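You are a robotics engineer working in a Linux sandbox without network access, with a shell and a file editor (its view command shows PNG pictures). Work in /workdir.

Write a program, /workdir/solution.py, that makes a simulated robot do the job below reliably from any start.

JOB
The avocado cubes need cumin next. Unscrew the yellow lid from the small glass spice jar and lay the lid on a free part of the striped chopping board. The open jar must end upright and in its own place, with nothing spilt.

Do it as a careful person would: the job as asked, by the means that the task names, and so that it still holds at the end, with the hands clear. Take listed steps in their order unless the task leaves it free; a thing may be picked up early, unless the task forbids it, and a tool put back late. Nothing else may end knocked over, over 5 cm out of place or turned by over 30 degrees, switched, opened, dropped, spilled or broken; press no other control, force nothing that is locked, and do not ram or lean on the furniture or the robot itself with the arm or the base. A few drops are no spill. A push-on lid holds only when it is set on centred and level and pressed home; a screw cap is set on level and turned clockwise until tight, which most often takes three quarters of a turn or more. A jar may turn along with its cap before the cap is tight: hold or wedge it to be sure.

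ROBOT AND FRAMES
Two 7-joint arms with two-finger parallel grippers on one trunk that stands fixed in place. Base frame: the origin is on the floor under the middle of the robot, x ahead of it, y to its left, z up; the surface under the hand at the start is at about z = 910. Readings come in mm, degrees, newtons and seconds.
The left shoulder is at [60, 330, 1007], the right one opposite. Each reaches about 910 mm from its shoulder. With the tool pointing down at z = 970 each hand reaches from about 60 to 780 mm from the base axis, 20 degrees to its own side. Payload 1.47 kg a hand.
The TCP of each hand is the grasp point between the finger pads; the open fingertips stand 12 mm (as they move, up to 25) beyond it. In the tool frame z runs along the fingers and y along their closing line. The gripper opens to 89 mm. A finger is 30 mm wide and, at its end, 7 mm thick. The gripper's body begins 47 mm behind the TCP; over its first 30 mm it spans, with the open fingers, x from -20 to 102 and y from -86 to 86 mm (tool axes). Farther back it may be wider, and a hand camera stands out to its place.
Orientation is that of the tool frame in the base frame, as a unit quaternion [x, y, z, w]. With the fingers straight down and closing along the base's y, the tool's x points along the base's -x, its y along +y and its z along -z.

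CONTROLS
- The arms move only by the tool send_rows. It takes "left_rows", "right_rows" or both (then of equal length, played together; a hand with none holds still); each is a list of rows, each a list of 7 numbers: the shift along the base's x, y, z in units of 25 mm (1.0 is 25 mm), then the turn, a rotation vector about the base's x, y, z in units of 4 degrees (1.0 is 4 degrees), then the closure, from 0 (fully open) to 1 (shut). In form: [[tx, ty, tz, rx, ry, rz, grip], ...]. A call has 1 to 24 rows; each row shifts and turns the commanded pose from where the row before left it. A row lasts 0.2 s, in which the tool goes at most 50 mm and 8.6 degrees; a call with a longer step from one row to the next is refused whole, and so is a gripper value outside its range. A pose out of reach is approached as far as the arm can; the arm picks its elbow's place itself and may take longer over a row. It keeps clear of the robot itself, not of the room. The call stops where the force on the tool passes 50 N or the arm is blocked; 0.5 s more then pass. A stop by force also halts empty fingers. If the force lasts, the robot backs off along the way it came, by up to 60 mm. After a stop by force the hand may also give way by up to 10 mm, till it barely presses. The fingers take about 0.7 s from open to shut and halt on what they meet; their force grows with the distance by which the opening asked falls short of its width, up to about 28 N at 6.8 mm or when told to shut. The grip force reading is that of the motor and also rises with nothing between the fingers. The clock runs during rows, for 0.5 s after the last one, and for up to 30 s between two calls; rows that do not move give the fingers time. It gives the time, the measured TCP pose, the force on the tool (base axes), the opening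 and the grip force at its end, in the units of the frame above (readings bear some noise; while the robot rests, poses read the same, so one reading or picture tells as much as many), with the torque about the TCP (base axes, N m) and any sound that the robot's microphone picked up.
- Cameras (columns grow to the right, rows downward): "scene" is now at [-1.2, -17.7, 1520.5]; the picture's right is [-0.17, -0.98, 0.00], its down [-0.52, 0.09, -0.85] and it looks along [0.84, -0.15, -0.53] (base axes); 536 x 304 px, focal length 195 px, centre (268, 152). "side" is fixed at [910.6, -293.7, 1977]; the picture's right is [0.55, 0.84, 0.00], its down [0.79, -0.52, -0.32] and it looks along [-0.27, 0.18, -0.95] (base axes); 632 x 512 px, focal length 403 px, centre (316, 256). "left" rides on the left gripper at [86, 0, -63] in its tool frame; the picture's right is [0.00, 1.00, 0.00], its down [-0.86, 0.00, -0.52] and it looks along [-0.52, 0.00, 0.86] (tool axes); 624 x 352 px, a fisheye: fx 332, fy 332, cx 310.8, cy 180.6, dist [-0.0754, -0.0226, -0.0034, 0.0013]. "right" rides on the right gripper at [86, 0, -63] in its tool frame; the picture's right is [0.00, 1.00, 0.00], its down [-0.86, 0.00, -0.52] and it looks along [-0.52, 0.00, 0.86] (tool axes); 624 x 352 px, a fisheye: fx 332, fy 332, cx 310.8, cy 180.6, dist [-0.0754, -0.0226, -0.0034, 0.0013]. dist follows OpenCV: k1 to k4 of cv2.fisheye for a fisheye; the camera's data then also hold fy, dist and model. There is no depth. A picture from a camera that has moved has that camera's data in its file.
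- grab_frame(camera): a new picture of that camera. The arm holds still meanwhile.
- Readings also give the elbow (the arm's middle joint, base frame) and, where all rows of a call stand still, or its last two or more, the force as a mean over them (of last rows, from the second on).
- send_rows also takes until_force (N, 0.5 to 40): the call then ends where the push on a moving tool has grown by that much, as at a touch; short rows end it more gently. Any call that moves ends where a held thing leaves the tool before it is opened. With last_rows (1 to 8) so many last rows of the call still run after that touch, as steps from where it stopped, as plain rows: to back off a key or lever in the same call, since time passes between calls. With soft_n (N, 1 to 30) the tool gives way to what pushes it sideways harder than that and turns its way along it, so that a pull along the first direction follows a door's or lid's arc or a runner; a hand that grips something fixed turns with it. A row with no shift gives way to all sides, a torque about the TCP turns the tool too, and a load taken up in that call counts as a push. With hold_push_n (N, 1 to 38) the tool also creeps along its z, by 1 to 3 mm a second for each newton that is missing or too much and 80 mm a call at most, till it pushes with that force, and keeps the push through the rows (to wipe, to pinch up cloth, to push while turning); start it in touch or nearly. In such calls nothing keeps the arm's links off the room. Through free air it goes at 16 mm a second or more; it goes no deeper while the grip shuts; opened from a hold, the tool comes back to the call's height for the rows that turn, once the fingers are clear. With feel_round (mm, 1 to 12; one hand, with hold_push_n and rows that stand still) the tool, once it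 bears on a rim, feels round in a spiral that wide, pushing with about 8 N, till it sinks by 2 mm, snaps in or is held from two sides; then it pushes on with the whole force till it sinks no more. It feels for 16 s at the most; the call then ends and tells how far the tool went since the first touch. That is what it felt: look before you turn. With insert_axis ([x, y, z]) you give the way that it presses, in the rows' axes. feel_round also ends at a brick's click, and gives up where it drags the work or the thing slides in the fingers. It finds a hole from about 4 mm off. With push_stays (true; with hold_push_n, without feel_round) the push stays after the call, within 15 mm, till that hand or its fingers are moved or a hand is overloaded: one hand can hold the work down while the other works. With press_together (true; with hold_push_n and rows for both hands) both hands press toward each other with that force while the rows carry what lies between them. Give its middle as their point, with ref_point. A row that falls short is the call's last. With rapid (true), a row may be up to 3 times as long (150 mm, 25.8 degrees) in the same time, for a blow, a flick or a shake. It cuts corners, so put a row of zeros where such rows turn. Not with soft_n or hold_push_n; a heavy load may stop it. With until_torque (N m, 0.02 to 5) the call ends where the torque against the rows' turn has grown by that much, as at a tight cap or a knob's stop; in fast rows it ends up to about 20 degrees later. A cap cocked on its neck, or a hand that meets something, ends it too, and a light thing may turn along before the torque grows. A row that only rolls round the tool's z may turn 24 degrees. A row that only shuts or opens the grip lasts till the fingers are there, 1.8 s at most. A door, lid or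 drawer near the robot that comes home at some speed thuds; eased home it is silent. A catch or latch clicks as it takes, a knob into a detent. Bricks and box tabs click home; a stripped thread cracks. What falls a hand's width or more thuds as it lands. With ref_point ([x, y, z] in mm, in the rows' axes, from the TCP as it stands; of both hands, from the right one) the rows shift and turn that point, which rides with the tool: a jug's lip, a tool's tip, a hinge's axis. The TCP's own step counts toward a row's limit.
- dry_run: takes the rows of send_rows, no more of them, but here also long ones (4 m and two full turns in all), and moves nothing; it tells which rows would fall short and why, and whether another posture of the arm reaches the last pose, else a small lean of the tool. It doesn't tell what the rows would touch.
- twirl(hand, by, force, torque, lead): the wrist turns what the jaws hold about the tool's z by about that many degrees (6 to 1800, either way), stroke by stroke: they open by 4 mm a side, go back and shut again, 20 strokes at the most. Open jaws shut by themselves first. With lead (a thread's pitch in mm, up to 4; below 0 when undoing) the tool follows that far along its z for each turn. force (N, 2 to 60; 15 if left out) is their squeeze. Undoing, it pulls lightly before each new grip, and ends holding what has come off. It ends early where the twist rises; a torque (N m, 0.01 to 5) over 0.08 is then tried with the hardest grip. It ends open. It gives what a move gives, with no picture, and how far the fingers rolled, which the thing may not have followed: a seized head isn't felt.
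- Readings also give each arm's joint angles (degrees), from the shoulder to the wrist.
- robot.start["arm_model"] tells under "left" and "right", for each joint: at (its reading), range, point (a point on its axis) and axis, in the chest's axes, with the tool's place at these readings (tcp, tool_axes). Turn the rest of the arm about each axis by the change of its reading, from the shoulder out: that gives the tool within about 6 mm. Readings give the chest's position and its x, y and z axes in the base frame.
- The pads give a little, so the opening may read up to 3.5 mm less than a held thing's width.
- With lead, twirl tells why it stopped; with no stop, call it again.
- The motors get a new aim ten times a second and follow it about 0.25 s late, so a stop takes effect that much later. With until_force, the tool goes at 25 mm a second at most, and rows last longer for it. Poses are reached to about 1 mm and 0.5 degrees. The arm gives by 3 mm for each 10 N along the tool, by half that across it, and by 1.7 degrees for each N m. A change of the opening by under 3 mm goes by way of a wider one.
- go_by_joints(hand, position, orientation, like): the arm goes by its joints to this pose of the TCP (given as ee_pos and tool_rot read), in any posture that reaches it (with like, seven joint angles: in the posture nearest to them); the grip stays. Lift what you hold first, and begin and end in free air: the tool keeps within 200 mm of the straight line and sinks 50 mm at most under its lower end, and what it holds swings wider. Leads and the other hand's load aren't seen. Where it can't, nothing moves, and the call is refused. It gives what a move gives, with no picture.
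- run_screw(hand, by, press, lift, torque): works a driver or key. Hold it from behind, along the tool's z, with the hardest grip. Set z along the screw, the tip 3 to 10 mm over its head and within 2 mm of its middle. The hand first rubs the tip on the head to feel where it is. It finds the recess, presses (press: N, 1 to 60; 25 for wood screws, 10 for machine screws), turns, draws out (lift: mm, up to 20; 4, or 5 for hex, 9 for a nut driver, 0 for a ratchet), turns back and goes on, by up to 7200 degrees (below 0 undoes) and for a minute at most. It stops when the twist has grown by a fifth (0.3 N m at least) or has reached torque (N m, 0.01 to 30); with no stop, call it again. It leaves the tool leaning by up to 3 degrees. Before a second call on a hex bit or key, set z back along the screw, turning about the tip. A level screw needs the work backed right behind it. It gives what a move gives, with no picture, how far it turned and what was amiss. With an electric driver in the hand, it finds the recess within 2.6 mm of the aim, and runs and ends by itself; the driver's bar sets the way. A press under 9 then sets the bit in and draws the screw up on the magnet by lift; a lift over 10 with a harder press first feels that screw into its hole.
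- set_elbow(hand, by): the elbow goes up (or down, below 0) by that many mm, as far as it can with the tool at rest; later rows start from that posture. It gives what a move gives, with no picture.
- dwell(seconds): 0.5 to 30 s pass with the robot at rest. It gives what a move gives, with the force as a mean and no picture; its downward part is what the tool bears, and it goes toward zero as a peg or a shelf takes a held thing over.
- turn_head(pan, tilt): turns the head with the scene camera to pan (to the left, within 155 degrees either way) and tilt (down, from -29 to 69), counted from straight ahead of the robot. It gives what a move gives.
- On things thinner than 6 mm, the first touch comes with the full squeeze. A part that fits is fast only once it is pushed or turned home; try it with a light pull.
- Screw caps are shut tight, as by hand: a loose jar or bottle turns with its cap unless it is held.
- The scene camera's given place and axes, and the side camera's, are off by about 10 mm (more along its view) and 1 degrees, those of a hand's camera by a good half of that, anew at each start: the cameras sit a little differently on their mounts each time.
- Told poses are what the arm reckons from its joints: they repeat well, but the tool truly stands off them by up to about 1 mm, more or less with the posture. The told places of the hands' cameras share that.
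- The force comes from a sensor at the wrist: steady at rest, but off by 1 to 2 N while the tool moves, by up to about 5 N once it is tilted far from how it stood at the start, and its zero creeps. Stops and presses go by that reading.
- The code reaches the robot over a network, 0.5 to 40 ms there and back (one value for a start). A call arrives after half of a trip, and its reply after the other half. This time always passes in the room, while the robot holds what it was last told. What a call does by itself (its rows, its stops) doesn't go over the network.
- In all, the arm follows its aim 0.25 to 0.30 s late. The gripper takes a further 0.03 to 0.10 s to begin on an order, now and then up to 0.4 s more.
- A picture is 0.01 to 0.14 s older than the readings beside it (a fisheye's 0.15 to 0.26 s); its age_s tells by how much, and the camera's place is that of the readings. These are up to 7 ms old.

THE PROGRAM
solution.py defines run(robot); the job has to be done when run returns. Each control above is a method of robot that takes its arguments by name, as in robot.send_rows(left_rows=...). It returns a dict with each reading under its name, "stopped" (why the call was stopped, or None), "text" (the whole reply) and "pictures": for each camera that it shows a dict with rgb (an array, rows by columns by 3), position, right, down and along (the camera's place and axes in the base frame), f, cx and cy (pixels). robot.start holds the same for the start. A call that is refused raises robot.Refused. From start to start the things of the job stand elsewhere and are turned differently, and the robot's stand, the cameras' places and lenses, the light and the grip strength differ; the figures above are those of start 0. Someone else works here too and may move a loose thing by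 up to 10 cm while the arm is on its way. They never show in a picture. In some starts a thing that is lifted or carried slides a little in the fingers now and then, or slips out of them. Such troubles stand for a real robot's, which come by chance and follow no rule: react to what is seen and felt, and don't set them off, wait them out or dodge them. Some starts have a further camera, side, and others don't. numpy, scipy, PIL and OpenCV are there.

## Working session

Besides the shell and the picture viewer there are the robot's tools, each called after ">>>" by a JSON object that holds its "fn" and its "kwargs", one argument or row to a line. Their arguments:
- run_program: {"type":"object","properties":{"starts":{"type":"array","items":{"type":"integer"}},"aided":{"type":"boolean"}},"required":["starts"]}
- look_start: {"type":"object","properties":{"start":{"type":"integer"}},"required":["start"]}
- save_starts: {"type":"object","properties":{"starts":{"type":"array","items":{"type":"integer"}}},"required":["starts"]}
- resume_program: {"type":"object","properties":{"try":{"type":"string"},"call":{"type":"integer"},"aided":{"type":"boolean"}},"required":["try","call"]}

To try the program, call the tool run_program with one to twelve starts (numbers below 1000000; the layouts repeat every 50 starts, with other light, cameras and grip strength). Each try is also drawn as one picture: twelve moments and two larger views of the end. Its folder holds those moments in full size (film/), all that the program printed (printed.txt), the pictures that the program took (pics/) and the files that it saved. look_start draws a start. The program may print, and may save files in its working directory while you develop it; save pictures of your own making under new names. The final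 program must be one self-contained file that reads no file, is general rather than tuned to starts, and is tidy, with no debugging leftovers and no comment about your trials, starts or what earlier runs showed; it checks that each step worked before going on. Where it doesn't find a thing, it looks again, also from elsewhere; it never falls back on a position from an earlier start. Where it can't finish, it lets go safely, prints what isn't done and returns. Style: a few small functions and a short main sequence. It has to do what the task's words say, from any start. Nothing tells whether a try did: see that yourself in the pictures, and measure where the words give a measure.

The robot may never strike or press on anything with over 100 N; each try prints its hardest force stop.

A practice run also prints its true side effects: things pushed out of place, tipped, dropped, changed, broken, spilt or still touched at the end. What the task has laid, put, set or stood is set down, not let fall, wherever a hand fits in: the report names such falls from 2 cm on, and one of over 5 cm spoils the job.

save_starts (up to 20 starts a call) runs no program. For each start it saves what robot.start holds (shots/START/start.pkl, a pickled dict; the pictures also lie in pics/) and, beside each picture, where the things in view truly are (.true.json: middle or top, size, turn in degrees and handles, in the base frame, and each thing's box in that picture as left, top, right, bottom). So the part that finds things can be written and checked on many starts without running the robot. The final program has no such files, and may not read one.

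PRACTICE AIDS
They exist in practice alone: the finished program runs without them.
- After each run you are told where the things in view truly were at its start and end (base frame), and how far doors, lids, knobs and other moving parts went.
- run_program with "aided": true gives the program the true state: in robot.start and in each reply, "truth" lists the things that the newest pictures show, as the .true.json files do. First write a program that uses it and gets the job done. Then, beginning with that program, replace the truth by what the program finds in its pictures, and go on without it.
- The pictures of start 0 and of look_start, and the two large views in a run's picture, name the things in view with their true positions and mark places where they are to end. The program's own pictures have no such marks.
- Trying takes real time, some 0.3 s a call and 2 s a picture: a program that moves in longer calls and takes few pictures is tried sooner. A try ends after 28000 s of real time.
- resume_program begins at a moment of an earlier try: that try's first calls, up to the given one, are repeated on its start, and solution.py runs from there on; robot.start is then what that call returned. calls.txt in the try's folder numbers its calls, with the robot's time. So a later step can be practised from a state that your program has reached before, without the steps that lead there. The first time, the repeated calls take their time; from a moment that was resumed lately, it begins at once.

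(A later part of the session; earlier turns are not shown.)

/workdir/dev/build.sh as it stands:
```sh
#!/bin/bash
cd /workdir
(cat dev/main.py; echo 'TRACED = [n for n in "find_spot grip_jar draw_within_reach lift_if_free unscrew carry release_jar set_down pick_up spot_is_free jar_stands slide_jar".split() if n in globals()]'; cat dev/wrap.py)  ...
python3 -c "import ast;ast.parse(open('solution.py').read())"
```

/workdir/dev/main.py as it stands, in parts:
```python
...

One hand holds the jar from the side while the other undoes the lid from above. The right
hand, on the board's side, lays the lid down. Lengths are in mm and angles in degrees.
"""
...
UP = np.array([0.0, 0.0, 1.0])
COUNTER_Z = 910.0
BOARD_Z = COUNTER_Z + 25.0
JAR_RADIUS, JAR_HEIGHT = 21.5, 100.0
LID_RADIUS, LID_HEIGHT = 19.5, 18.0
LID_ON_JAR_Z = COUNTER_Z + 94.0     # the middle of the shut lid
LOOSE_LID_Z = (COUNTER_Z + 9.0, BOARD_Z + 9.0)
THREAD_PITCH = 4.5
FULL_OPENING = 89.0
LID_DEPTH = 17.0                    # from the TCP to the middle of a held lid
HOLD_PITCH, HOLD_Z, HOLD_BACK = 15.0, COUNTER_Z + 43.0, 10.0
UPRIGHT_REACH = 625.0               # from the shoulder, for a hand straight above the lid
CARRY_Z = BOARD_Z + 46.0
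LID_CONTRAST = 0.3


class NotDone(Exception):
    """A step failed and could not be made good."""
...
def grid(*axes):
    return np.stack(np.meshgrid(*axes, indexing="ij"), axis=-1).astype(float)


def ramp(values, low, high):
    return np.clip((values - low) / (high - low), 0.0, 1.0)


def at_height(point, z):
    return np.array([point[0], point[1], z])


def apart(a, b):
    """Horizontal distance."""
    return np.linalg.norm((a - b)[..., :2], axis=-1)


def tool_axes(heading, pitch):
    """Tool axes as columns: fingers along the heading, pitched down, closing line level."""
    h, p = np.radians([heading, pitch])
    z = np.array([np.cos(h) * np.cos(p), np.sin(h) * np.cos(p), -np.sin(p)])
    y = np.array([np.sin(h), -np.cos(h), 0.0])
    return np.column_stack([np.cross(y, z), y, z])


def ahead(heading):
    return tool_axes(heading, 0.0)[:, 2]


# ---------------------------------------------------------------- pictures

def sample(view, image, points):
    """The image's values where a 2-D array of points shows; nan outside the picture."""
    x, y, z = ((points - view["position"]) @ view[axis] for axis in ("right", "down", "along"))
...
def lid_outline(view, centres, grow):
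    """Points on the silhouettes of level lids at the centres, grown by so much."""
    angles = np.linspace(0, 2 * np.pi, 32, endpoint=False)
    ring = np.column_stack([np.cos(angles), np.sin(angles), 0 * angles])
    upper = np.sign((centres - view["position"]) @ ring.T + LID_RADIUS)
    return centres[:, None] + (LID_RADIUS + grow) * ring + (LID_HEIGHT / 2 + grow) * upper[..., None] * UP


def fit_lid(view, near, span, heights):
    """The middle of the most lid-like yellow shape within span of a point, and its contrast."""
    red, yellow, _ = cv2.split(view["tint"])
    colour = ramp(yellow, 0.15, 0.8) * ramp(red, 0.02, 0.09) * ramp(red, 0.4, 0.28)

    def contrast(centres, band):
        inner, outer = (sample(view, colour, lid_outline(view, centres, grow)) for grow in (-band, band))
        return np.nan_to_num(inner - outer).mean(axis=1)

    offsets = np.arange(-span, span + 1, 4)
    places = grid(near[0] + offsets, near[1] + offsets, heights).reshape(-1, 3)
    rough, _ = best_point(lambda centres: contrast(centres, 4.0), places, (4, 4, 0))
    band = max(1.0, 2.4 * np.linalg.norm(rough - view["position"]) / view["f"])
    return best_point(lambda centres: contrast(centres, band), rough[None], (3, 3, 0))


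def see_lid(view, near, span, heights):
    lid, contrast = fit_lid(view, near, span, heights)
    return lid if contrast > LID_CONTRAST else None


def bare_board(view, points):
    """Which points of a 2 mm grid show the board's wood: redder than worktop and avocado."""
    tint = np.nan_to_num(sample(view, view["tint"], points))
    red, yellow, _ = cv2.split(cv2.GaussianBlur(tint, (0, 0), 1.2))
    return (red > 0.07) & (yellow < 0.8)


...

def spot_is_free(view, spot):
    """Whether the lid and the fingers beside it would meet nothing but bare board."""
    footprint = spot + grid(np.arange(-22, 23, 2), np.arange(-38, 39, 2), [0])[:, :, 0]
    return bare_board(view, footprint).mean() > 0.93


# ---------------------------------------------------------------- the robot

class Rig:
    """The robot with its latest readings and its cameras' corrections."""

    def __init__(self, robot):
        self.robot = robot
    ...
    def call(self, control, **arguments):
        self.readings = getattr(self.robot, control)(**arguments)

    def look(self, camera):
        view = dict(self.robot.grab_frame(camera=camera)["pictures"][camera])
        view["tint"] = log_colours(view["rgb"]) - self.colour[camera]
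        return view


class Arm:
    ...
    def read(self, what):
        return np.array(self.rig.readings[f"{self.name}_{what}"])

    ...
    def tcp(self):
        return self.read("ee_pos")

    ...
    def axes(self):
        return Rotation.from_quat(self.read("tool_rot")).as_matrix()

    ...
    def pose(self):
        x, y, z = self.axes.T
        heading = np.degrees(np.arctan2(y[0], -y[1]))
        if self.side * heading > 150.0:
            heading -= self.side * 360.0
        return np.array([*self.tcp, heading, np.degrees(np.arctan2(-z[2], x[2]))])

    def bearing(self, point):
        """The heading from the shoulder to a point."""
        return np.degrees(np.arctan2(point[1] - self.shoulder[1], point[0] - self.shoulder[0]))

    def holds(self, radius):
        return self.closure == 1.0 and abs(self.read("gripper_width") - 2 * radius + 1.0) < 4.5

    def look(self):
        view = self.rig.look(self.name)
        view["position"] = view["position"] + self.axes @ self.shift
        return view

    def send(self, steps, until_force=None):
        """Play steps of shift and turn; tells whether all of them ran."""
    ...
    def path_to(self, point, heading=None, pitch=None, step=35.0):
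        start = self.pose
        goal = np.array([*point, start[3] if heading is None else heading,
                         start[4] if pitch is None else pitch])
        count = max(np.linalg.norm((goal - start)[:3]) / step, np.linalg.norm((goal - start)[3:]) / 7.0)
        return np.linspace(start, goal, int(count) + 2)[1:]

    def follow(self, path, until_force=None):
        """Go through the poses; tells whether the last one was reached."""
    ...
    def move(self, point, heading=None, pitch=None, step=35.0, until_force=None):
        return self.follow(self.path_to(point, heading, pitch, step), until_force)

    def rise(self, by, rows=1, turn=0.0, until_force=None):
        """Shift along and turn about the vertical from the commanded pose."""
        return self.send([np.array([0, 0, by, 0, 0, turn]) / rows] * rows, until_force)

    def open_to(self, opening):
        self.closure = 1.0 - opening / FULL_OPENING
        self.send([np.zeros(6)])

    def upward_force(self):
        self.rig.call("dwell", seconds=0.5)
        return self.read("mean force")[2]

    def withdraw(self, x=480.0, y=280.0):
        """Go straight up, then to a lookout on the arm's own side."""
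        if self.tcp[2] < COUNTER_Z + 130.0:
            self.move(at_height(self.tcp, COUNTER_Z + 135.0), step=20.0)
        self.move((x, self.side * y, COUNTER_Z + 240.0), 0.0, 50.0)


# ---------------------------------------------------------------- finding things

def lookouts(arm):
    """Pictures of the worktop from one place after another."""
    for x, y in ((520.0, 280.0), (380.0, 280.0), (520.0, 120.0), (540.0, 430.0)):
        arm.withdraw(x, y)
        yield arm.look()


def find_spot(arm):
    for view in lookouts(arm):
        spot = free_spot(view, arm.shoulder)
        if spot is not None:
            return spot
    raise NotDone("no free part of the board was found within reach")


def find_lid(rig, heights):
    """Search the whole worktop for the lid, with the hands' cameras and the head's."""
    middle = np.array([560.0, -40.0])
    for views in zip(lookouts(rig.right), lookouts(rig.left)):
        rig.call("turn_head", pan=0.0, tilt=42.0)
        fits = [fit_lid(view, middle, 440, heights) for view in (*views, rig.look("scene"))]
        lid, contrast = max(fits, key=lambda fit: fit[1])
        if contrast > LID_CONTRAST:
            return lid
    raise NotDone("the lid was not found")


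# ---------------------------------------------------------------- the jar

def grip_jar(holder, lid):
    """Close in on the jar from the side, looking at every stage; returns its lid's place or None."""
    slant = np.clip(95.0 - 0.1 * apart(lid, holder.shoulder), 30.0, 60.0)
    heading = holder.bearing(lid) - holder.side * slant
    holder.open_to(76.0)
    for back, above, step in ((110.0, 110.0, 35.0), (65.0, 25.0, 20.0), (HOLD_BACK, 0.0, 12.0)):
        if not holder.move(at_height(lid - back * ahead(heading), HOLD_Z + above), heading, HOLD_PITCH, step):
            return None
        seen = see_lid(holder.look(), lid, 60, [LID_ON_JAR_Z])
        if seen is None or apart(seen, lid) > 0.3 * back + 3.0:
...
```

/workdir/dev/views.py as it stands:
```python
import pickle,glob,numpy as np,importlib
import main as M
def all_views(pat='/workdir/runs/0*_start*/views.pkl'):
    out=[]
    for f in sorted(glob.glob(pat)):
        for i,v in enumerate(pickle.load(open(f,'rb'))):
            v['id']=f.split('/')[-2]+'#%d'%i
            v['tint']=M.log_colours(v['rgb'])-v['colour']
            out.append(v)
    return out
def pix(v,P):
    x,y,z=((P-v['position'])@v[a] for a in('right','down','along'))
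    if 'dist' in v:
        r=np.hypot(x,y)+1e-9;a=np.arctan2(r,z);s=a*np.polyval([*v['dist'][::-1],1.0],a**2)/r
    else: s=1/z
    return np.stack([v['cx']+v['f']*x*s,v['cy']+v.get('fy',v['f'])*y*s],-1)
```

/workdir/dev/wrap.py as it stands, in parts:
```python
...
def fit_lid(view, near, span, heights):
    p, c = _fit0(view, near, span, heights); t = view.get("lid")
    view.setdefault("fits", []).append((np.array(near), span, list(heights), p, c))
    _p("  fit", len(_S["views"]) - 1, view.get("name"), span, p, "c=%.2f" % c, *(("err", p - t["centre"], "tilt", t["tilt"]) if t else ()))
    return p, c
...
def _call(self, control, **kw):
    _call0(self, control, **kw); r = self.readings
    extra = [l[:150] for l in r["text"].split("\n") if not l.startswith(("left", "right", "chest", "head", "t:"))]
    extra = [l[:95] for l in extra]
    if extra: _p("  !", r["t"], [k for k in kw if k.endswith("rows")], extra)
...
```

View /workdir/v/a.png

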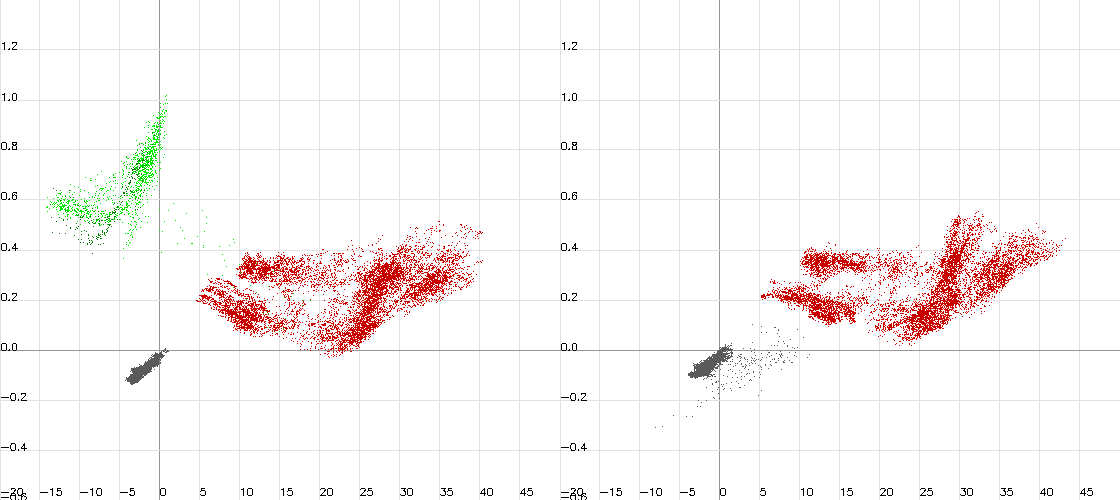

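```bash
cd /workdir && cp dev/main.py dev/main_v1.py && python3 - <<'E'
s=open('dev/main.py').read()
def rep(a,b,n=1):
    global s
    assert s.count(a)>=1,a
    s=s.replace(a,b) if n==0 else s.replace(a,b,n)
rep('''One hand holds the jar from the side while the other undoes the lid from above. The right
hand, on the board's side, lays the lid down. Lengths are in mm and angles in degrees.''',
'''The left hand holds the jar from the side. The right hand, on the board's side, undoes the lid
from above and lays it down. Lengths are in mm and angles in degrees.''')
rep("JAR_RADIUS, JAR_HEIGHT = 21.5, 100.0\n","JAR_RADIUS = 21.5\n")
rep("LOOSE_LID_Z = (COUNTER_Z + 9.0, BOARD_Z + 9.0)","LOOSE_LID_Z = (COUNTER_Z + 9.0, COUNTER_Z + 19.0, BOARD_Z + 9.0)")
rep("LID_CONTRAST = 0.3\n","LID_CONTRAST = 0.33\n")
rep('''def ahead(heading):
    return tool_axes(heading, 0.0)[:, 2]
''','''def ahead(heading):
    return tool_axes(heading, 0.0)[:, 2]


def bearing(origin, point):
    """The heading from one point to another."""
    return np.degrees(np.arctan2(point[1] - origin[1], point[0] - origin[0]))
''')
rep('''    """Points on the silhouettes of level lids at the centres, grown by so much."""''','''    """Points on the silhouettes of level lids at the centres, less their rounded edge, grown by so much."""''')
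rep('''    return centres[:, None] + (LID_RADIUS + grow) * ring + (LID_HEIGHT / 2 + grow) * upper[..., None] * UP
''','''    radius, half_height = LID_RADIUS - 1.0 + grow, LID_HEIGHT / 2 - 0.5 + grow
    return centres[:, None] + radius * ring + half_height * upper[..., None] * UP
''')
rep("ramp(yellow, 0.15, 0.8)","ramp(yellow, 0.15, 0.7)")
rep("band = max(1.0, 2.4","band = max(1.5, 2.4")
a=s.index("def bare_board"); b=s.index("def spot_is_free")
s=s[:a]+'''def shows_wood(view, points):
    """Which points of a 2 mm grid show the board's wood: redder than worktop and avocado."""
    tint = np.nan_to_num(sample(view, view["tint"], points))
    red, yellow, _ = cv2.split(cv2.GaussianBlur(tint, (0, 0), 1.2))
    return (red > 0.025) & (red + 0.15 * yellow > 0.06) & (yellow < 0.65)


def bare_board(view, points):
    """Which points lie on the board's bare top; wood must also hide the worktop beneath them."""
    return shows_wood(view, points) & shows_wood(view, points - (BOARD_Z - COUNTER_Z) * UP)


def free_spot(view, shoulder):
    """The roomiest bare place on the board within the arm's reach, or None."""
    points = grid(np.arange(400, 950, 2), np.arange(-520, 300, 2), [BOARD_Z])[:, :, 0]
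    bare = bare_board(view, points).astype(np.uint8)
    room = 2.0 * cv2.distanceTransform(np.pad(bare, 1), cv2.DIST_L2, 5)[1:-1, 1:-1]
    reach = apart(points, shoulder)
    usable = (room > 32.0) & (reach < 790.0)
    if not usable.any():
        return None
    worth = np.where(usable, np.minimum(room, 44.0) - 0.2 * reach, -np.inf)
    return points.reshape(-1, 3)[np.argmax(worth)]


'''+s[b:]
rep('''    return bare_board(view, footprint).mean() > 0.93
''','''    return bare_board(view, footprint).mean() > 0.93


def jar_stands(view, place):
    """Whether the brown of the cumin shows where it would, above the label of an upright jar."""
    front = place + JAR_RADIUS * ahead(bearing(place, view["position"]))
    band = np.array([[at_height(front, COUNTER_Z + height) for height in range(62, 78)]])
    return np.nan_to_num(sample(view, view["tint"], band))[..., 0].mean() > 0.06
''')
rep('''    def bearing(self, point):
        """The heading from the shoulder to a point."""
        return np.degrees(np.arctan2(point[1] - self.shoulder[1], point[0] - self.shoulder[0]))

''','')
rep('''        if self.side * heading > 150.0:
            heading -= self.side * 360.0
''','''        if self.side * heading > 165.0:
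            heading -= self.side * 360.0
''')
rep('''        self.closure = 1.0 - opening / FULL_OPENING
        self.send([np.zeros(6)])
''','''        self.closure = 1.0 - opening / FULL_OPENING
        self.send([np.zeros(6)])

    def grip(self, radius):
        self.open_to(0.0)
        return self.holds(radius)
''')
s=s[:s.index("# ---------------------------------------------------------------- finding things")]+'''# ---------------------------------------------------------------- finding things

def lookouts(arm, x):
    """Pictures of the worktop from one place after another."""
    for nearer, y in ((0.0, 300.0), (140.0, 300.0), (0.0, 140.0), (0.0, 430.0)):
        arm.withdraw(x - nearer, y)
        yield arm.look()


def find_spot(arm):
    for view in lookouts(arm, 640.0):
        spot = free_spot(view, arm.shoulder)
        if spot is not None:
            return spot
    raise NotDone("no free part of the board was found within reach")


def find_lid(rig, heights):
    """Search the whole worktop for the lid, with the hands' cameras and the head's."""
    middle = np.array([560.0, -40.0])
    for views in zip(lookouts(rig.right, 520.0), lookouts(rig.left, 520.0)):
        rig.call("turn_head", pan=0.0, tilt=42.0)
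        fits = [fit_lid(view, middle, 440, heights) for view in (*views, rig.look("scene"))]
        lid, contrast = max(fits, key=lambda fit: fit[1])
        if contrast > 1.4 * LID_CONTRAST:
            rig.left.withdraw(480.0, max(300.0, lid[1] + 260.0))
            rig.right.withdraw(480.0, max(300.0, 220.0 - lid[1]))
            return lid
    raise NotDone("the lid was not found")


# ---------------------------------------------------------------- the jar

def grip_jar(holder, lid):
    """Close in on the jar from the side, looking at every stage; returns its lid's place or None."""
    heading = bearing(holder.shoulder, lid) - np.interp(apart(lid, holder.shoulder), (720, 860), (35, 15))
    holder.open_to(76.0)
    # Coming in steeply with the elbow high keeps the wrist and forearm well off the worktop.
    holder.move(at_height(lid - 110.0 * ahead(heading), HOLD_Z + 150.0), heading, 50.0)
    holder.rig.call("set_elbow", hand=holder.name, by=150.0)
    for back, above, step in ((110.0, 110.0, 35.0), (65.0, 25.0, 20.0), (HOLD_BACK, 0.0, 12.0)):
        if not holder.move(at_height(lid - back * ahead(heading), HOLD_Z + above), heading, HOLD_PITCH, step):
            return None
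        seen = see_lid(holder.look(), lid, 60, [LID_ON_JAR_Z])
        if seen is None or apart(seen, lid) > 0.35 * back + 6.0:
            return None
        lid = seen
    holder.move(at_height(lid - HOLD_BACK * ahead(heading), HOLD_Z), heading, HOLD_PITCH)
    return lid if holder.grip(JAR_RADIUS) else None


def slide_jar(holder, place, goal):
    """Slide the held jar over the worktop; returns where it has got to."""
    offset = place - holder.tcp
    for _ in range(3):
        if holder.holds(JAR_RADIUS) and apart(holder.tcp + offset, goal) > 4.0:
            holder.move(goal - offset, step=5.0, until_force=8.0)
    return at_height(holder.tcp + offset, LID_ON_JAR_Z)


def back_off(holder):
    holder.open_to(76.0)
    holder.move(holder.tcp - 70.0 * ahead(holder.pose[3]) + 40.0 * UP, step=12.0)


def hold_jar(rig):
    """Grip the jar and bring it within the turning hand's reach; returns its own and its new place."""
    holder, shoulder, home = rig.left, rig.right.shoulder, None
    for _ in range(5):
        lid = grip_jar(holder, find_lid(rig, [LID_ON_JAR_Z]))
        if lid is not None:
            home = lid if home is None else home
            excess = max(apart(lid, shoulder) - UPRIGHT_REACH, 0.0)
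            lid = slide_jar(holder, lid, lid + excess * ahead(bearing(lid, shoulder)))
            if holder.holds(JAR_RADIUS):
                return home, lid
        back_off(holder)
    raise NotDone("the jar could not be gripped")


def put_jar_back(holder, place, home):
    """Leave the open jar in its own place; tells whether it is seen standing there."""
    slide_jar(holder, place, home)
    back_off(holder)
    stands = jar_stands(holder.look(), home)
    holder.withdraw()
    return stands


# ---------------------------------------------------------------- unscrewing

def lift_if_free(turner, unloaded):
    """Pull lightly on the gripped lid, and lift it clear of the jar if it gives."""
    for by, rows, guard in ((3.0, 3, None), (24.0, 8, 4.0)):
        lifted = turner.rise(by, rows, until_force=guard)
        if not lifted or unloaded - turner.upward_force() > 1.0:
            turner.rise(-3.0)
            return False
    return turner.holds(LID_RADIUS)


def turn_till_free(turner, lid, first, last):
    """Turn the lid anticlockwise in strokes between two headings; tells whether it is off and held."""
    climb = THREAD_PITCH * (last - first) / 360.0
    for stroke in range(8):
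        turner.move(lid + (LID_DEPTH + min(stroke * climb, 3.0)) * UP, first, 90.0, step=8.0)
        unloaded = turner.upward_force()
        if not turner.grip(LID_RADIUS):
            return False
        turner.rise(climb, rows=12, turn=last - first)
        if lift_if_free(turner, unloaded):
            return True
        if not turner.holds(LID_RADIUS):
            return False
        turner.open_to(52.0)
    return False


def unscrew(holder, turner, lid):
    """Take the lid off the held jar, in strokes that keep clear of the holding hand."""
    middle, outward = holder.pose[3], bearing(turner.shoulder, lid)
    first, last = np.clip([middle - 40.0, middle + 40.0], outward - 160.0, outward + 160.0)
    hover = (LID_DEPTH + 36.0) * UP
    for attempt in range(4):
        turner.open_to(58.0)
        if not holder.holds(JAR_RADIUS) or not turner.move(lid + hover, middle, 90.0):
            raise NotDone("the hands could not get at the jar and its lid")
        lid = see_lid(turner.look(), lid, 24, [LID_ON_JAR_Z])
        if lid is None and attempt == 0:
            raise NotDone("the lid was not seen on the held jar")
        if lid is None:
            return      # it is off, but has slipped from the fingers
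        turner.move(lid + hover, first, 90.0)
        if turn_till_free(turner, lid, first, last):
            return
    raise NotDone("the lid did not come off")


# ---------------------------------------------------------------- the loose lid

def reaching_pitch(arm, point):
    """The steepest pitch at which the hand comfortably reaches a low point."""
    return 90.0 - np.clip((apart(point, arm.shoulder) - 662.0) / 4.8, 0.0, 30.0)


def carry(arm, goal, heading, pitch, jar):
    """Carry the lid low over the worktop, and higher where it passes the jar."""
    path = arm.path_to(goal, heading, pitch, step=20.0)
    path[:, 2] = CARRY_Z + 68.0 * ramp(apart(path[:, :2], jar[:2]), 130.0, 70.0)
    if arm.holds(LID_RADIUS) and abs(path[0, 2] - arm.tcp[2]) > 15.0:
        arm.move(at_height(arm.tcp, path[0, 2]), step=15.0)
    return arm.holds(LID_RADIUS) and arm.follow(path) and arm.holds(LID_RADIUS)


def set_down(arm):
    """Lower the lid till it touches the board, then let go and rise."""
    rest_z = BOARD_Z + LID_HEIGHT / 2 + LID_DEPTH
    for _ in range(3):
        arm.move(at_height(arm.tcp, rest_z - 12.0), step=3.0, until_force=4.0)
        if arm.rig.readings["stopped"] and arm.tcp[2] < rest_z + 17.0:
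            arm.open_to(54.0)
            arm.move(arm.tcp - 60.0 * arm.axes[:, 2], step=15.0)
            return True
    return False


def lay_lid(arm, spot, jar):
    """Lay the held lid on the spot, or on another if that is taken; tells whether it is seen there."""
    for _ in range(3):
        heading, pitch = bearing(arm.shoulder, spot), reaching_pitch(arm, spot)
        above = spot - LID_DEPTH * tool_axes(heading, pitch)[:, 2]
        if carry(arm, above - 50.0 * ahead(heading), heading, pitch, jar) and spot_is_free(arm.look(), spot):
            if carry(arm, above, heading, pitch, jar) and set_down(arm):
                laid = see_lid(arm.look(), spot, 40, [BOARD_Z + LID_HEIGHT / 2])
                return laid is not None and apart(laid, spot) < 15.0
        if not arm.holds(LID_RADIUS):
            return False
        spot = find_spot(arm)
    raise NotDone("the lid could not be laid on the board")


def pick_up(arm, lid, jar):
    """Take the loose lid from above, near the jar with the hand's flat side to it."""
    heading, pitch = bearing(arm.shoulder, lid), reaching_pitch(arm, lid)
    if apart(lid, jar) < 150.0:
        heading += np.clip((bearing(jar, lid) - heading + 180.0) % 360.0 - 180.0, -150.0, 150.0)
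        pitch = 90.0
    along = tool_axes(heading, pitch)[:, 2]
    arm.open_to(62.0)
    for back in (135.0, 45.0):
        reached = arm.move(lid - (LID_DEPTH + back) * along, heading, pitch)
        seen = see_lid(arm.look(), lid, 60, LOOSE_LID_Z)
        if not reached or seen is None or apart(seen, lid) > 0.4 * back:
            return False
        lid = seen
    arm.move(lid - LID_DEPTH * along + 0.15 * (90.0 - pitch) * UP, heading, pitch, step=5.0, until_force=6.0)
    if not arm.grip(LID_RADIUS):
        arm.open_to(62.0)
    return arm.holds(LID_RADIUS)


# ---------------------------------------------------------------- the job

def let_go_safely(rig):
    """Set down whatever is held and take both hands away, the turning hand first."""
    for arm in (rig.right, rig.left):
        if arm.closure == 1.0 and arm.read("gripper_width") > 5.0:
            arm.move(at_height(arm.tcp, COUNTER_Z + 20.0), step=4.0, until_force=4.0)
        arm.open_to(60.0)
        arm.withdraw()


def do_job(rig):
    spot = find_spot(rig.right)
    home, jar = hold_jar(rig)
    rig.left.rise(-3.0)     # presses the jar onto the worktop
    unscrew(rig.left, rig.right, jar)
    rig.left.rise(3.0)
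    laid = lay_lid(rig.right, spot, jar)
    rig.right.withdraw()
    stands = put_jar_back(rig.left, jar, home)
    for _ in range(6):
        laid = laid or (pick_up(rig.right, find_lid(rig, LOOSE_LID_Z), home) and lay_lid(rig.right, spot, home))
    rig.right.withdraw()
    if not laid:
        raise NotDone("the lid does not lie on the board")
    if not stands:
        raise NotDone("the jar was not seen upright in its place")


def run(robot):
    rig = Rig(robot)
    try:
        do_job(rig)
        print("Done: the jar stands open and its lid lies on the board.")
    except (NotDone, robot.Refused) as reason:
        print(f"Not done: {reason}.")
        let_go_safely(rig)
'''
rep("def withdraw(self, x=480.0, y=280.0):","def withdraw(self, x=480.0, y=300.0):")
open('dev/main.py','w').write(s)
w=open('dev/wrap.py').read()
w=w.replace('"head", "t:"))','"head", "t:", "stops so"))')
open('dev/wrap.py','w').write(w)
b=open('dev/build.sh').read()
b=b.replace("draw_within_reach lift_if_free unscrew carry release_jar set_down","lift_if_free unscrew carry put_jar_back lay_lid set_down")
open('dev/build.sh','w').write(b)
E
dev/build.sh; cd dev; cat > t12.py <<'E'
from views import *
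V=[v for v in all_views() if v['lid'] and 'fits' in v and v['fits'][0][1]>100]
seen=set(); T=[];F=[]
for v in V:
    c=np.array(v['lid']['centre'],float); key=(v['id'].split('#')[0],v['name'],tuple((c/20).round()))
    if key in seen: continue
    seen.add(key)
    p,s=M.fit_lid(v,np.array([560,-40.]),440,[1004] if c[2]>990 else M.LOOSE_LID_Z)
    (T if M.apart(p,c)<50 else F).append((round(s,2),v['name'][0],int(M.apart(p,c))))
print(sorted(T)[:14]);print(sorted(F))
E
python3 t12.py
```

```text
[(0.41, 'l', 7), (0.42, 'l', 16), (0.45, 'r', 3), (0.52, 'l', 6), (0.52, 'r', 2), (0.53, 'l', 1), (0.55, 'r', 4), (0.58, 'l', 7), (0.65, 'l', 13), (0.71, 'l', 1), (0.71, 's', 20), (0.73, 'r', 12), (0.75, 's', 30), (0.77, 'l', 4)]
[(0.26, 'r', 432), (0.27, 'r', 329), (0.36, 'r', 632), (0.37, 'l', 355), (0.37, 'l', 465), (0.38, 'l', 420), (0.38, 'l', 489), (0.39, 'l', 254), (0.39, 'l', 410), (0.4, 'l', 336), (0.41, 'l', 586)]
```

>>> {"fn": "run_program", "kwargs": {
  "starts": [7,3,8,1,11,13],
  "aided": true
}}

```text
start 7: the program ran to its end; ended at 121 s after 78 calls; force stops 0; side effects: none; picture: runs/014_start7/film.png
truly, at the start (base frame, mm): jar of cumin middle [593.0, 133.0, 960.0], turned -49.0 degrees; chopping board top [847.0, -285.0, 935.0], turned -90.0 degrees; lid middle [593.0, 133.0, 1004.0], turned -49.0 degrees; black phone middle [628.0, -304.0, 914.0], turned -85.0 degrees
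truly, at the end (base frame, mm): jar of cumin middle [593.0, 133.0, 960.0], turned -49.0 degrees; chopping board top [847.0, -285.0, 935.0], turned -90.0 degrees; black phone middle [628.0, -304.0, 914.0], turned -85.0 degrees; potato masher middle [510.0, 520.0, 940.0], turned -90.0 degrees; lid middle [725.0, -327.0, 944.0], turned -72.0 degrees; fork middle [590.0, 520.0, 921.0], turned -90.0 degrees; steel measuring spoon middle [645.0, 520.0, 919.0], turned -90.0 degrees; scored avocado cube middle [780.0, -341.0, 948.0], turned -177.0 degrees; scored avocado cube middle [781.0, -363.0, 952.0], turned -177.0 degrees; scored avocado cube middle [747.0, -130.0, 956.0], turned 103.0 degrees; scored avocado cube middle [788.0, -224.0, 956.0], turned 97.0 degrees; scored avocado cube middle [761.0, -148.0, 960.0], turned 103.0 degrees; scored avocado cube middle [800.0, -241.0, 959.0], turned 97.0 degrees; scored avocado cube middle [742.0, -109.0, 953.0], turned 103.0 degrees; scored avocado cube middle [802.0, -340.0, 947.0], turned -177.0 degrees; scored avocado cube middle [803.0, -363.0, 952.0], turned -177.0 degrees
truly, parts that move: third worktop cupboard drawer slides from 0 (shut) to 340 (open) mm: 0 at the start, 0 to 0 on the way, 0 at the end
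Done: the jar stands open and its lid lies on the board.

start 3: the program ran to its end; ended at 114 s after 77 calls; force stops 0; side effects: none; picture: runs/014_start3/film.png
truly, at the start (base frame, mm): jar of cumin middle [424.0, 180.0, 960.0], turned 76.0 degrees; chopping board top [897.0, -185.0, 935.0], turned -90.0 degrees; lid middle [424.0, 180.0, 1004.0], turned 76.0 degrees; black phone middle [678.0, -204.0, 914.0], turned -85.0 degrees; third worktop cupboard drawer middle [485.0, 160.0, 761.0], slid to 0.0 (shut 0.0, open 340.0)
truly, at the end (base frame, mm): jar of cumin middle [424.0, 180.0, 960.0], turned 77.0 degrees; chopping board top [897.0, -185.0, 935.0], turned -90.0 degrees; black phone middle [678.0, -204.0, 914.0], turned -85.0 degrees; lid middle [774.0, -332.0, 944.0], turned 54.0 degrees; fourth worktop cupboard drawer middle [485.0, -320.0, 761.0], slid to 0.0 (shut 0.0, open 340.0); potato masher middle [560.0, 620.0, 940.0], turned -90.0 degrees; scored avocado cube middle [831.0, -263.0, 952.0], turned -177.0 degrees; fork middle [640.0, 620.0, 921.0], turned -90.0 degrees; scored avocado cube middle [830.0, -241.0, 948.0], turned -177.0 degrees; third worktop cupboard drawer middle [485.0, 160.0, 761.0], slid to 0.0 (shut 0.0, open 340.0); dab of avocado pulp middle [822.0, 174.0, 938.0], turned -90.0 degrees; scored avocado cube middle [853.0, -263.0, 952.0], turned -177.0 degrees; small avocado half middle [850.0, -250.0, 950.0], turned -177.0 degrees; scored avocado cube middle [852.0, -240.0, 947.0], turned -177.0 degrees; scored avocado cube middle [872.0, -259.0, 953.0], turned -177.0 degrees; avocado cube middle [855.0, 210.0, 940.0], turned -99.0 degrees
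truly, parts that move: third worktop cupboard drawer slides from 0 (shut) to 340 (open) mm: 0 at the start, 0 to 0 on the way, 0 at the end; fourth worktop cupboard drawer slides from 0 (shut) to 340 (open) mm: 0 at the start, 0 to 0 on the way, 0 at the end; second worktop cupboard drawer slides from 0 (shut) to 340 (open) mm: 0 at the start, 0 to 0 on the way, 0 at the end
Done: the jar stands open and its lid lies on the board.

start 8: the program ran to its end; ended at 98 s after 83 calls; force stops 0; side effects: none; picture: runs/014_start8/film.png
truly, at the start (base frame, mm): jar of cumin middle [527.0, 135.0, 960.0], turned 118.0 degrees; chopping board top [847.0, -285.0, 935.0], turned -90.0 degrees; lid middle [527.0, 135.0, 1004.0], turned 118.0 degrees; potato masher middle [510.0, 520.0, 940.0], turned -90.0 degrees; third worktop cupboard drawer middle [435.0, 60.0, 761.0], slid to 0.0 (shut 0.0, open 340.0); black phone middle [628.0, -304.0, 914.0], turned -85.0 degrees
truly, at the end (base frame, mm): jar of cumin middle [527.0, 135.0, 960.0], turned 118.0 degrees; chopping board top [847.0, -285.0, 935.0], turned -90.0 degrees; lid middle [527.0, 135.0, 1004.0], turned 118.0 degrees; black phone middle [628.0, -304.0, 914.0], turned -85.0 degrees; potato masher middle [510.0, 520.0, 940.0], turned -90.0 degrees; fork middle [590.0, 520.0, 921.0], turned -90.0 degrees; steel measuring spoon middle [645.0, 520.0, 919.0], turned -90.0 degrees; scored avocado cube middle [780.0, -341.0, 948.0], turned -177.0 degrees; scored avocado cube middle [781.0, -363.0, 952.0], turned -177.0 degrees; scored avocado cube middle [747.0, -130.0, 956.0], turned 103.0 degrees; scored avocado cube middle [788.0, -224.0, 956.0], turned 97.0 degrees;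 scored avocado cube middle [761.0, -148.0, 960.0], turned 103.0 degrees; scored avocado cube middle [800.0, -241.0, 959.0], turned 97.0 degrees; scored avocado cube middle [742.0, -109.0, 953.0], turned 103.0 degrees; scored avocado cube middle [802.0, -340.0, 947.0], turned -177.0 degrees; scored avocado cube middle [803.0, -363.0, 952.0], turned -177.0 degrees
truly, parts that move: third worktop cupboard drawer slides from 0 (shut) to 340 (open) mm: 0 at the start, 0 to 0 on the way, 0 at the end
Not done: the jar could not be gripped.

start 1: the program ran to its end; ended at 120 s after 78 calls; force stops 0; side effects: none; picture: runs/014_start1/film.png
truly, at the start (base frame, mm): jar of cumin middle [665.0, 63.0, 960.0], turned 11.0 degrees; chopping board top [847.0, -285.0, 935.0], turned -90.0 degrees; lid middle [665.0, 63.0, 1004.0], turned 11.0 degrees; black phone middle [628.0, -304.0, 914.0], turned -85.0 degrees; scored avocado cube middle [742.0, -109.0, 953.0], turned 103.0 degrees; scored avocado cube middle [747.0, -130.0, 956.0], turned 103.0 degrees; scored avocado cube middle [744.0, -86.0, 951.0], turned 103.0 degrees; scored avocado cube middle [761.0, -148.0, 960.0], turned 103.0 degrees; scored avocado cube middle [755.0, -60.0, 950.0], turned 103.0 degrees; scored avocado cube middle [765.0, -106.0, 950.0], turned 103.0 degrees; big avocado half middle [764.0, -103.0, 955.0], turned 103.0 degrees; scored avocado cube middle [770.0, -129.0, 952.0], turned 103.0 degrees
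truly, at the end (base frame, mm): jar of cumin middle [664.0, 63.0, 960.0], turned 12.0 degrees; chopping board top [847.0, -285.0, 935.0], turned -90.0 degrees; black phone middle [628.0, -304.0, 914.0], turned -85.0 degrees; potato masher middle [510.0, 520.0, 940.0], turned -90.0 degrees; lid middle [723.0, -330.0, 944.0], turned 0.0 degrees; fork middle [590.0, 520.0, 921.0], turned -90.0 degrees; steel measuring spoon middle [645.0, 520.0, 919.0], turned -90.0 degrees; scored avocado cube middle [780.0, -341.0, 948.0], turned -177.0 degrees; scored avocado cube middle [781.0, -363.0, 952.0], turned -177.0 degrees; scored avocado cube middle [747.0, -130.0, 956.0], turned 103.0 degrees; scored avocado cube middle [788.0, -224.0, 956.0], turned 97.0 degrees; scored avocado cube middle [761.0, -148.0, 960.0], turned 103.0 degrees; scored avocado cube middle [800.0, -241.0, 959.0], turned 97.0 degrees; scored avocado cube middle [742.0, -109.0, 953.0], turned 103.0 degrees; scored avocado cube middle [802.0, -340.0, 947.0], turned -177.0 degrees; scored avocado cube middle [803.0, -363.0, 952.0], turned -177.0 degrees
truly, parts that move: third worktop cupboard drawer slides from 0 (shut) to 340 (open) mm: 0 at the start, 0 to 0 on the way, 0 at the end
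Done: the jar stands open and its lid lies on the board.

start 11: the program ran to its end; ended at 134 s after 92 calls; force stops 0; side effects: none; picture: runs/014_start11/film.png
truly, at the start (base frame, mm): jar of cumin middle [450.0, 122.0, 960.0], turned 180.0 degrees; chopping board top [897.0, -185.0, 935.0], turned -90.0 degrees; lid middle [450.0, 122.0, 1004.0], turned 180.0 degrees; black phone middle [678.0, -204.0, 914.0], turned -85.0 degrees
truly, at the end (base frame, mm): jar of cumin middle [451.0, 123.0, 960.0], turned 180.0 degrees; chopping board top [897.0, -185.0, 935.0], turned -90.0 degrees; black phone middle [678.0, -204.0, 914.0], turned -85.0 degrees; lid middle [773.0, -330.0, 944.0], turned 163.0 degrees; fourth worktop cupboard drawer middle [485.0, -320.0, 761.0], slid to 0.0 (shut 0.0, open 340.0); potato masher middle [560.0, 620.0, 940.0], turned -90.0 degrees; scored avocado cube middle [831.0, -263.0, 952.0], turned -177.0 degrees; fork middle [640.0, 620.0, 921.0], turned -90.0 degrees; scored avocado cube middle [830.0, -241.0, 948.0], turned -177.0 degrees; third worktop cupboard drawer middle [485.0, 160.0, 761.0], slid to 0.0 (shut 0.0, open 340.0); dab of avocado pulp middle [822.0, 174.0, 938.0], turned -90.0 degrees; scored avocado cube middle [853.0, -263.0, 952.0], turned -177.0 degrees; small avocado half middle [850.0, -250.0, 950.0], turned -177.0 degrees; scored avocado cube middle [852.0, -240.0, 947.0], turned -177.0 degrees; scored avocado cube middle [872.0, -259.0, 953.0], turned -177.0 degrees; avocado cube middle [855.0, 210.0, 940.0], turned -99.0 degrees
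truly, parts that move: fourth worktop cupboard drawer slides from 0 (shut) to 340 (open) mm: 0 at the start, 0 to 0 on the way, 0 at the end; third worktop cupboard drawer slides from 0 (shut) to 340 (open) mm: 0 at the start, 0 to 0 on the way, 0 at the end
Done: the jar stands open and its lid lies on the board.

start 13: the program ran to its end; ended at 44 s after 33 calls; force stops 0; side effects: none; picture: runs/014_start13/film.png
truly, at the start (base frame, mm): jar of cumin middle [512.0, -232.0, 960.0], turned 37.0 degrees; chopping board top [847.0, -185.0, 935.0], turned -90.0 degrees; lid middle [512.0, -232.0, 1004.0], turned 37.0 degrees
truly, at the end (base frame, mm): jar of cumin middle [512.0, -232.0, 960.0], turned 38.0 degrees; chopping board top [847.0, -185.0, 935.0], turned -90.0 degrees; lid middle [512.0, -232.0, 1004.0], turned 38.0 degrees; dab of avocado pulp middle [772.0, 174.0, 938.0], turned -90.0 degrees; potato masher middle [510.0, 620.0, 940.0], turned -90.0 degrees; fork middle [590.0, 620.0, 921.0], turned -90.0 degrees; black phone middle [628.0, -204.0, 914.0], turned -85.0 degrees; avocado cube middle [805.0, 210.0, 940.0], turned -99.0 degrees; avocado cube middle [816.0, 239.0, 939.0], turned -88.0 degrees; third worktop cupboard drawer middle [435.0, 160.0, 761.0], slid to 0.0 (shut 0.0, open 340.0); avocado cube middle [837.0, 219.0, 942.0], turned -96.0 degrees; avocado cube middle [829.0, 197.0, 934.0], turned -93.0 degrees; avocado cube middle [846.0, 248.0, 935.0], turned -88.0 degrees; scored avocado cube middle [755.0, 40.0, 950.0], turned 103.0 degrees; avocado cube middle [838.0, 224.0, 922.0], turned -97.0 degrees; scored avocado cube middle [781.0, -262.0, 952.0], turned -177.0 degrees
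truly, parts that move: third worktop cupboard drawer slides from 0 (shut) to 340 (open) mm: 0 at the start, 0 to 0 on the way, 0 at the end; fourth worktop cupboard drawer slides from 0 (shut) to 340 (open) mm: 0 at the start, 0 to 0 on the way, 0 at the end
Not done: the hands could not get at the jar and its lid.
```

```bash
cd /workdir; for s in 8 13; do echo == $s; head -16 runs/014_start$s/log.txt | cut -c1-170; done; echo == 11; grep -v "^lift_if" runs/014_start11/log.txt | cut -c1-160; echo == 7; tail -9 runs/014_start7/log.txt | cut -c1-160; grep -c "leant" runs/014*/log.txt
```

```text
== 8
find_spot t=7 -> [ 728. -330.  935.] | right [ 641.7 -298.8 1150.9   -0.1   50.1] w88.9 F[-1.  -0.5  1.6] q[ 11  -7  -7 112  -6  36   7]
  fit 3 right 440 [ 528.9  118.7 1004. ] c=0.70 err [  1.9 -16.3   0. ] tilt 0
  fit 3 left 440 [ 529.6  139.8 1004. ] c=0.92 err [2.6 4.8 0. ] tilt 0
  fit 3 scene 440 [ 511.7  155.3 1004. ] c=0.98 err [-15.3  20.3   0. ] tilt 0
  fit 4 left 60 [ 515.  153. 1004.] c=0.29 err [-12.  18.   0.] tilt 0
grip_jar t=26 -> None | left [ 450.5  246.  1062.4  -56.4   14.7] w75.9 F[ 0.   0.3 -0.8] q[  44  -54  -48  158   56   29 -106]
  fit 7 right 440 [ 530.1  121.  1004. ] c=0.71 err [  3.1 -14.    0. ] tilt 0
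  fit 7 left 440 [ 528.   138.3 1004. ] c=0.91 err [1.  3.3 0. ] tilt 0
  fit 7 scene 440 [ 512.6  155.4 1004. ] c=0.98 err [-14.4  20.4   0. ] tilt 0
  fit 8 left 60 [ 514.2  154.1 1004. ] c=0.28 err [-12.8  19.1   0. ] tilt 0
grip_jar t=42 -> None | left [ 451.3  246.2 1062.3  -55.7   14.9] w75.9 F[ 0.   0.2 -0.2] q[  22  -39  -32  156   75   46 -116]
  fit 11 right 440 [ 532.   118.6 1004. ] c=0.60 err [  5.  -16.4   0. ] tilt 0
  fit 11 left 440 [ 529.8  140.8 1004. ] c=0.89 err [2.8 5.8 0. ] tilt 0
  fit 11 scene 440 [ 511.9  155.3 1004. ] c=0.98 err [-15.1  20.3   0. ] tilt 0
  fit 12 left 60 [ 515.6  154.5 1004. ] c=0.29 err [-11.4  19.5   0. ] tilt 0
grip_jar t=58 -> None | left [ 450.7  246.9 1062.8  -56.1   15.1] w75.9 F[-0.3  0.4 -0.3] q[   6  -34  -20  155   79   57 -118]
== 13
find_spot t=4 -> [ 720. -328.  935.] | right [ 467.1 -400.2 1215.7  127.8   78.4] w88.9 F[-0.2  0.1  0.1] q[-155  -60   42   61   76  155  175]
  fit 3 right 440 [ 509.6 -233.6 1004. ] c=0.97 err [-2.4 -1.6  0. ] tilt 0
  fit 3 left 440 [ 717.1  114.4 1004. ] c=0.33 err [205.1 346.4   0. ] tilt 0
  fit 3 scene 440 [ 496.2 -223.6 1004. ] c=0.87 err [-15.8   8.4   0. ] tilt 0
  fit 4 left 60 [ 510.  -233.7 1004. ] c=0.96 err [-2.  -1.7  0. ] tilt 0
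  fit 5 left 60 [ 510.9 -232.1 1004. ] c=0.99 err [-1.1 -0.1  0. ] tilt 0
  fit 6 left 60 [ 511.3 -234.3 1004. ] c=0.98 err [-0.7 -2.3  0. ] tilt 0
grip_jar t=30 -> [ 511.3 -234.3 1004. ] | left [ 510.7 -224.8  953.1  -86.4   14.8] w42.5 F[ 2.  -0.2 -4.4] q[  23   33   23   99  104   38 -136]
slide_jar t=30 -> [ 511.3 -234.3 1004. ] | left [ 510.7 -224.8  953.1  -86.4   14.8] w42.5 F[ 2.  -0.2 -4.4] q[  23   33   23   99  104   38 -136]
  ! 37.2 ['left_rows'] ['stopped in row 3 (left hand): the force on the tool changed by as much as was asked; the comman']
== 11
find_spot t=8 -> [ 774. -330.  935.] | right [ 639.1 -300.8 1151.2    0.1   49.8] w88.8 F[-1.   0.   0.9] q[ 22  -8 -17 113  -8  35   9]
  fit 3 right 440 [ 452.7  114.8 1004. ] c=0.45 err [ 2.7 -7.2  0. ] tilt 0
  fit 3 left 440 [ 451.   122.7 1004. ] c=0.60 err [1.  0.7 0. ] tilt 0
  fit 3 scene 440 [ 444.9  114.6 1004. ] c=0.97 err [-5.1 -7.4  0. ] tilt 0
  fit 4 left 60 [ 439.4  138.2 1004. ] c=0.28 err [-10.6  16.2   0. ] tilt 0
grip_jar t=27 -> None | left [ 396.8  214.6 1062.2  -64.5   15. ] w76.0 F[ 0.1 -0.3  0.2] q[  29  -53  -37  162   60   45 -107]
  fit 7 right 440 [ 458.  118. 1004.] c=0.52 err [ 8. -4.  0.] tilt 0
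  fit 7 left 440 [ 452.2  121.  1004. ] c=0.77 err [ 2.2 -1.   0. ] tilt 0
  fit 7 scene 440 [ 445.   115.4 1004. ] c=0.97 err [-5.  -6.6  0. ] tilt 0
  fit 8 left 60 [ 447.7  121.8 1004. ] c=0.50 err [-2.3 -0.2  0. ] tilt 0
  fit 9 left 60 [ 449.6  120.7 1004. ] c=0.85 err [-0.4 -1.3  0. ] tilt 0
  fit 10 left 60 [ 449.5  122.2 1004. ] c=0.72 err [-0.5  0.2  0. ] tilt 0
grip_jar t=50 -> [ 449.5  122.2 1004. ] | left [444.7 132.1 952.9 -63.8  15. ] w42.8 F[ 0.3 -0.2  0.5] q[  34  -16  -29  157  104   53 -145]
slide_jar t=50 -> [ 449.5  122.2 1004. ] | left [444.7 132.1 952.9 -63.8  15. ] w42.8 F[ 0.3 -0.2  0.5] q[  34  -16  -29  157  104   53 -145]
  fit 11 right 24 [ 452.   122.5 1004. ] c=0.98 err [ 1.   0.5 -1. ] tilt 0
unscrew t=109 -> None | left [446.2 132.5 952.9 -63.8  14.9] w42.8 F[0.9 0.1 4.9] q[  34  -16  -28  157  104   53 -146]
carry t=116 -> True | right [ 719.7 -329.5  980.7   -0.2   79.2] w38.8 F[ 0.1 -0.4  0.1] q[-12  30  16  78 -10  62   6]
spot_is_free t=116 -> True
carry t=118 -> True | right [ 770.8 -330.2  981.5    0.2   79.3] w38.8 F[ 0.3 -0.5 -0.2] q[ -8  44  15  55 -11  72   4]
  ! 120.0 ['right_rows'] ['stopped in row 9 (right hand): the force on the tool changed by as much as was asked; the comma']
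set_down t=122 -> True | right [ 759.8 -329.4 1022.4    0.3   79.3] w54.0 F[-0.1 -0.6  0.2] q[ -8  42  15  52 -10  77   4]
  fit 13 right 40 [ 775.1 -329.   944. ] c=0.81 err [2.1 1.  0. ] tilt 0
lay_lid t=122 -> True | right [ 759.8 -329.4 1022.4    0.3   79.3] w54.0 F[-0.1 -0.6  0.2] q[ -8  42  15  52 -10  77   4]
slide_jar t=126 -> [ 449.5  122.2 1004. ] | left [445.2 132.4 953.  -63.8  15.2] w42.8 F[-0.2  0.3  0.5] q[  34  -16  -28  157  104   53 -145]
jar_stands t=129 -> True
put_jar_back t=133 -> True | left [ 480.2  300.5 1150.1    0.2   49.8] w76.0 F[0.3 0.  0. ] q[-32 -46  27 137  31  47 -19]
== 7
spot_is_free t=99 -> True
carry t=100 -> True | right [ 726.2 -326.1  981.     0.3   89. ] w38.8 F[-0.1 -0.1 -0.3] q[-5 43 10 54 -8 83  3]
  ! 102.9 ['right_rows'] ['stopped in row 10 (right hand): the force on the tool changed by as much as was asked; the comm']
set_down t=105 -> True | right [ 725.2 -326.3 1020.3    0.3   89. ] w54.0 F[-0.1 -0.1 -0.7] q[-4 46 10 42 -7 92  3]
  fit 9 right 40 [ 727.6 -325.9  944. ] c=0.87 err [2.6 1.1 0. ] tilt 0
lay_lid t=105 -> True | right [ 725.2 -326.3 1020.3    0.3   89. ] w54.0 F[-0.1 -0.1 -0.7] q[-4 46 10 42 -7 92  3]
slide_jar t=113 -> [ 591.9  134.2 1004. ] | left [586.1 143.4 952.6 -56.5  14.6] w42.6 F[ 1.2 -1.2 -0.1] q[  16    8  -12  134  112   57 -142]
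jar_stands t=116 -> True
put_jar_back t=120 -> True | left [ 479.6  299.3 1150.4    0.    50. ] w75.6 F[ 0.6  0.1 -0.6] q[-31 -45  26 137  29  47 -18]
runs/014_start1/log.txt:0
runs/014_start11/log.txt:0
runs/014_start13/log.txt:0
runs/014_start3/log.txt:0
runs/014_start7/log.txt:0
runs/014_start8/log.txt:0
```

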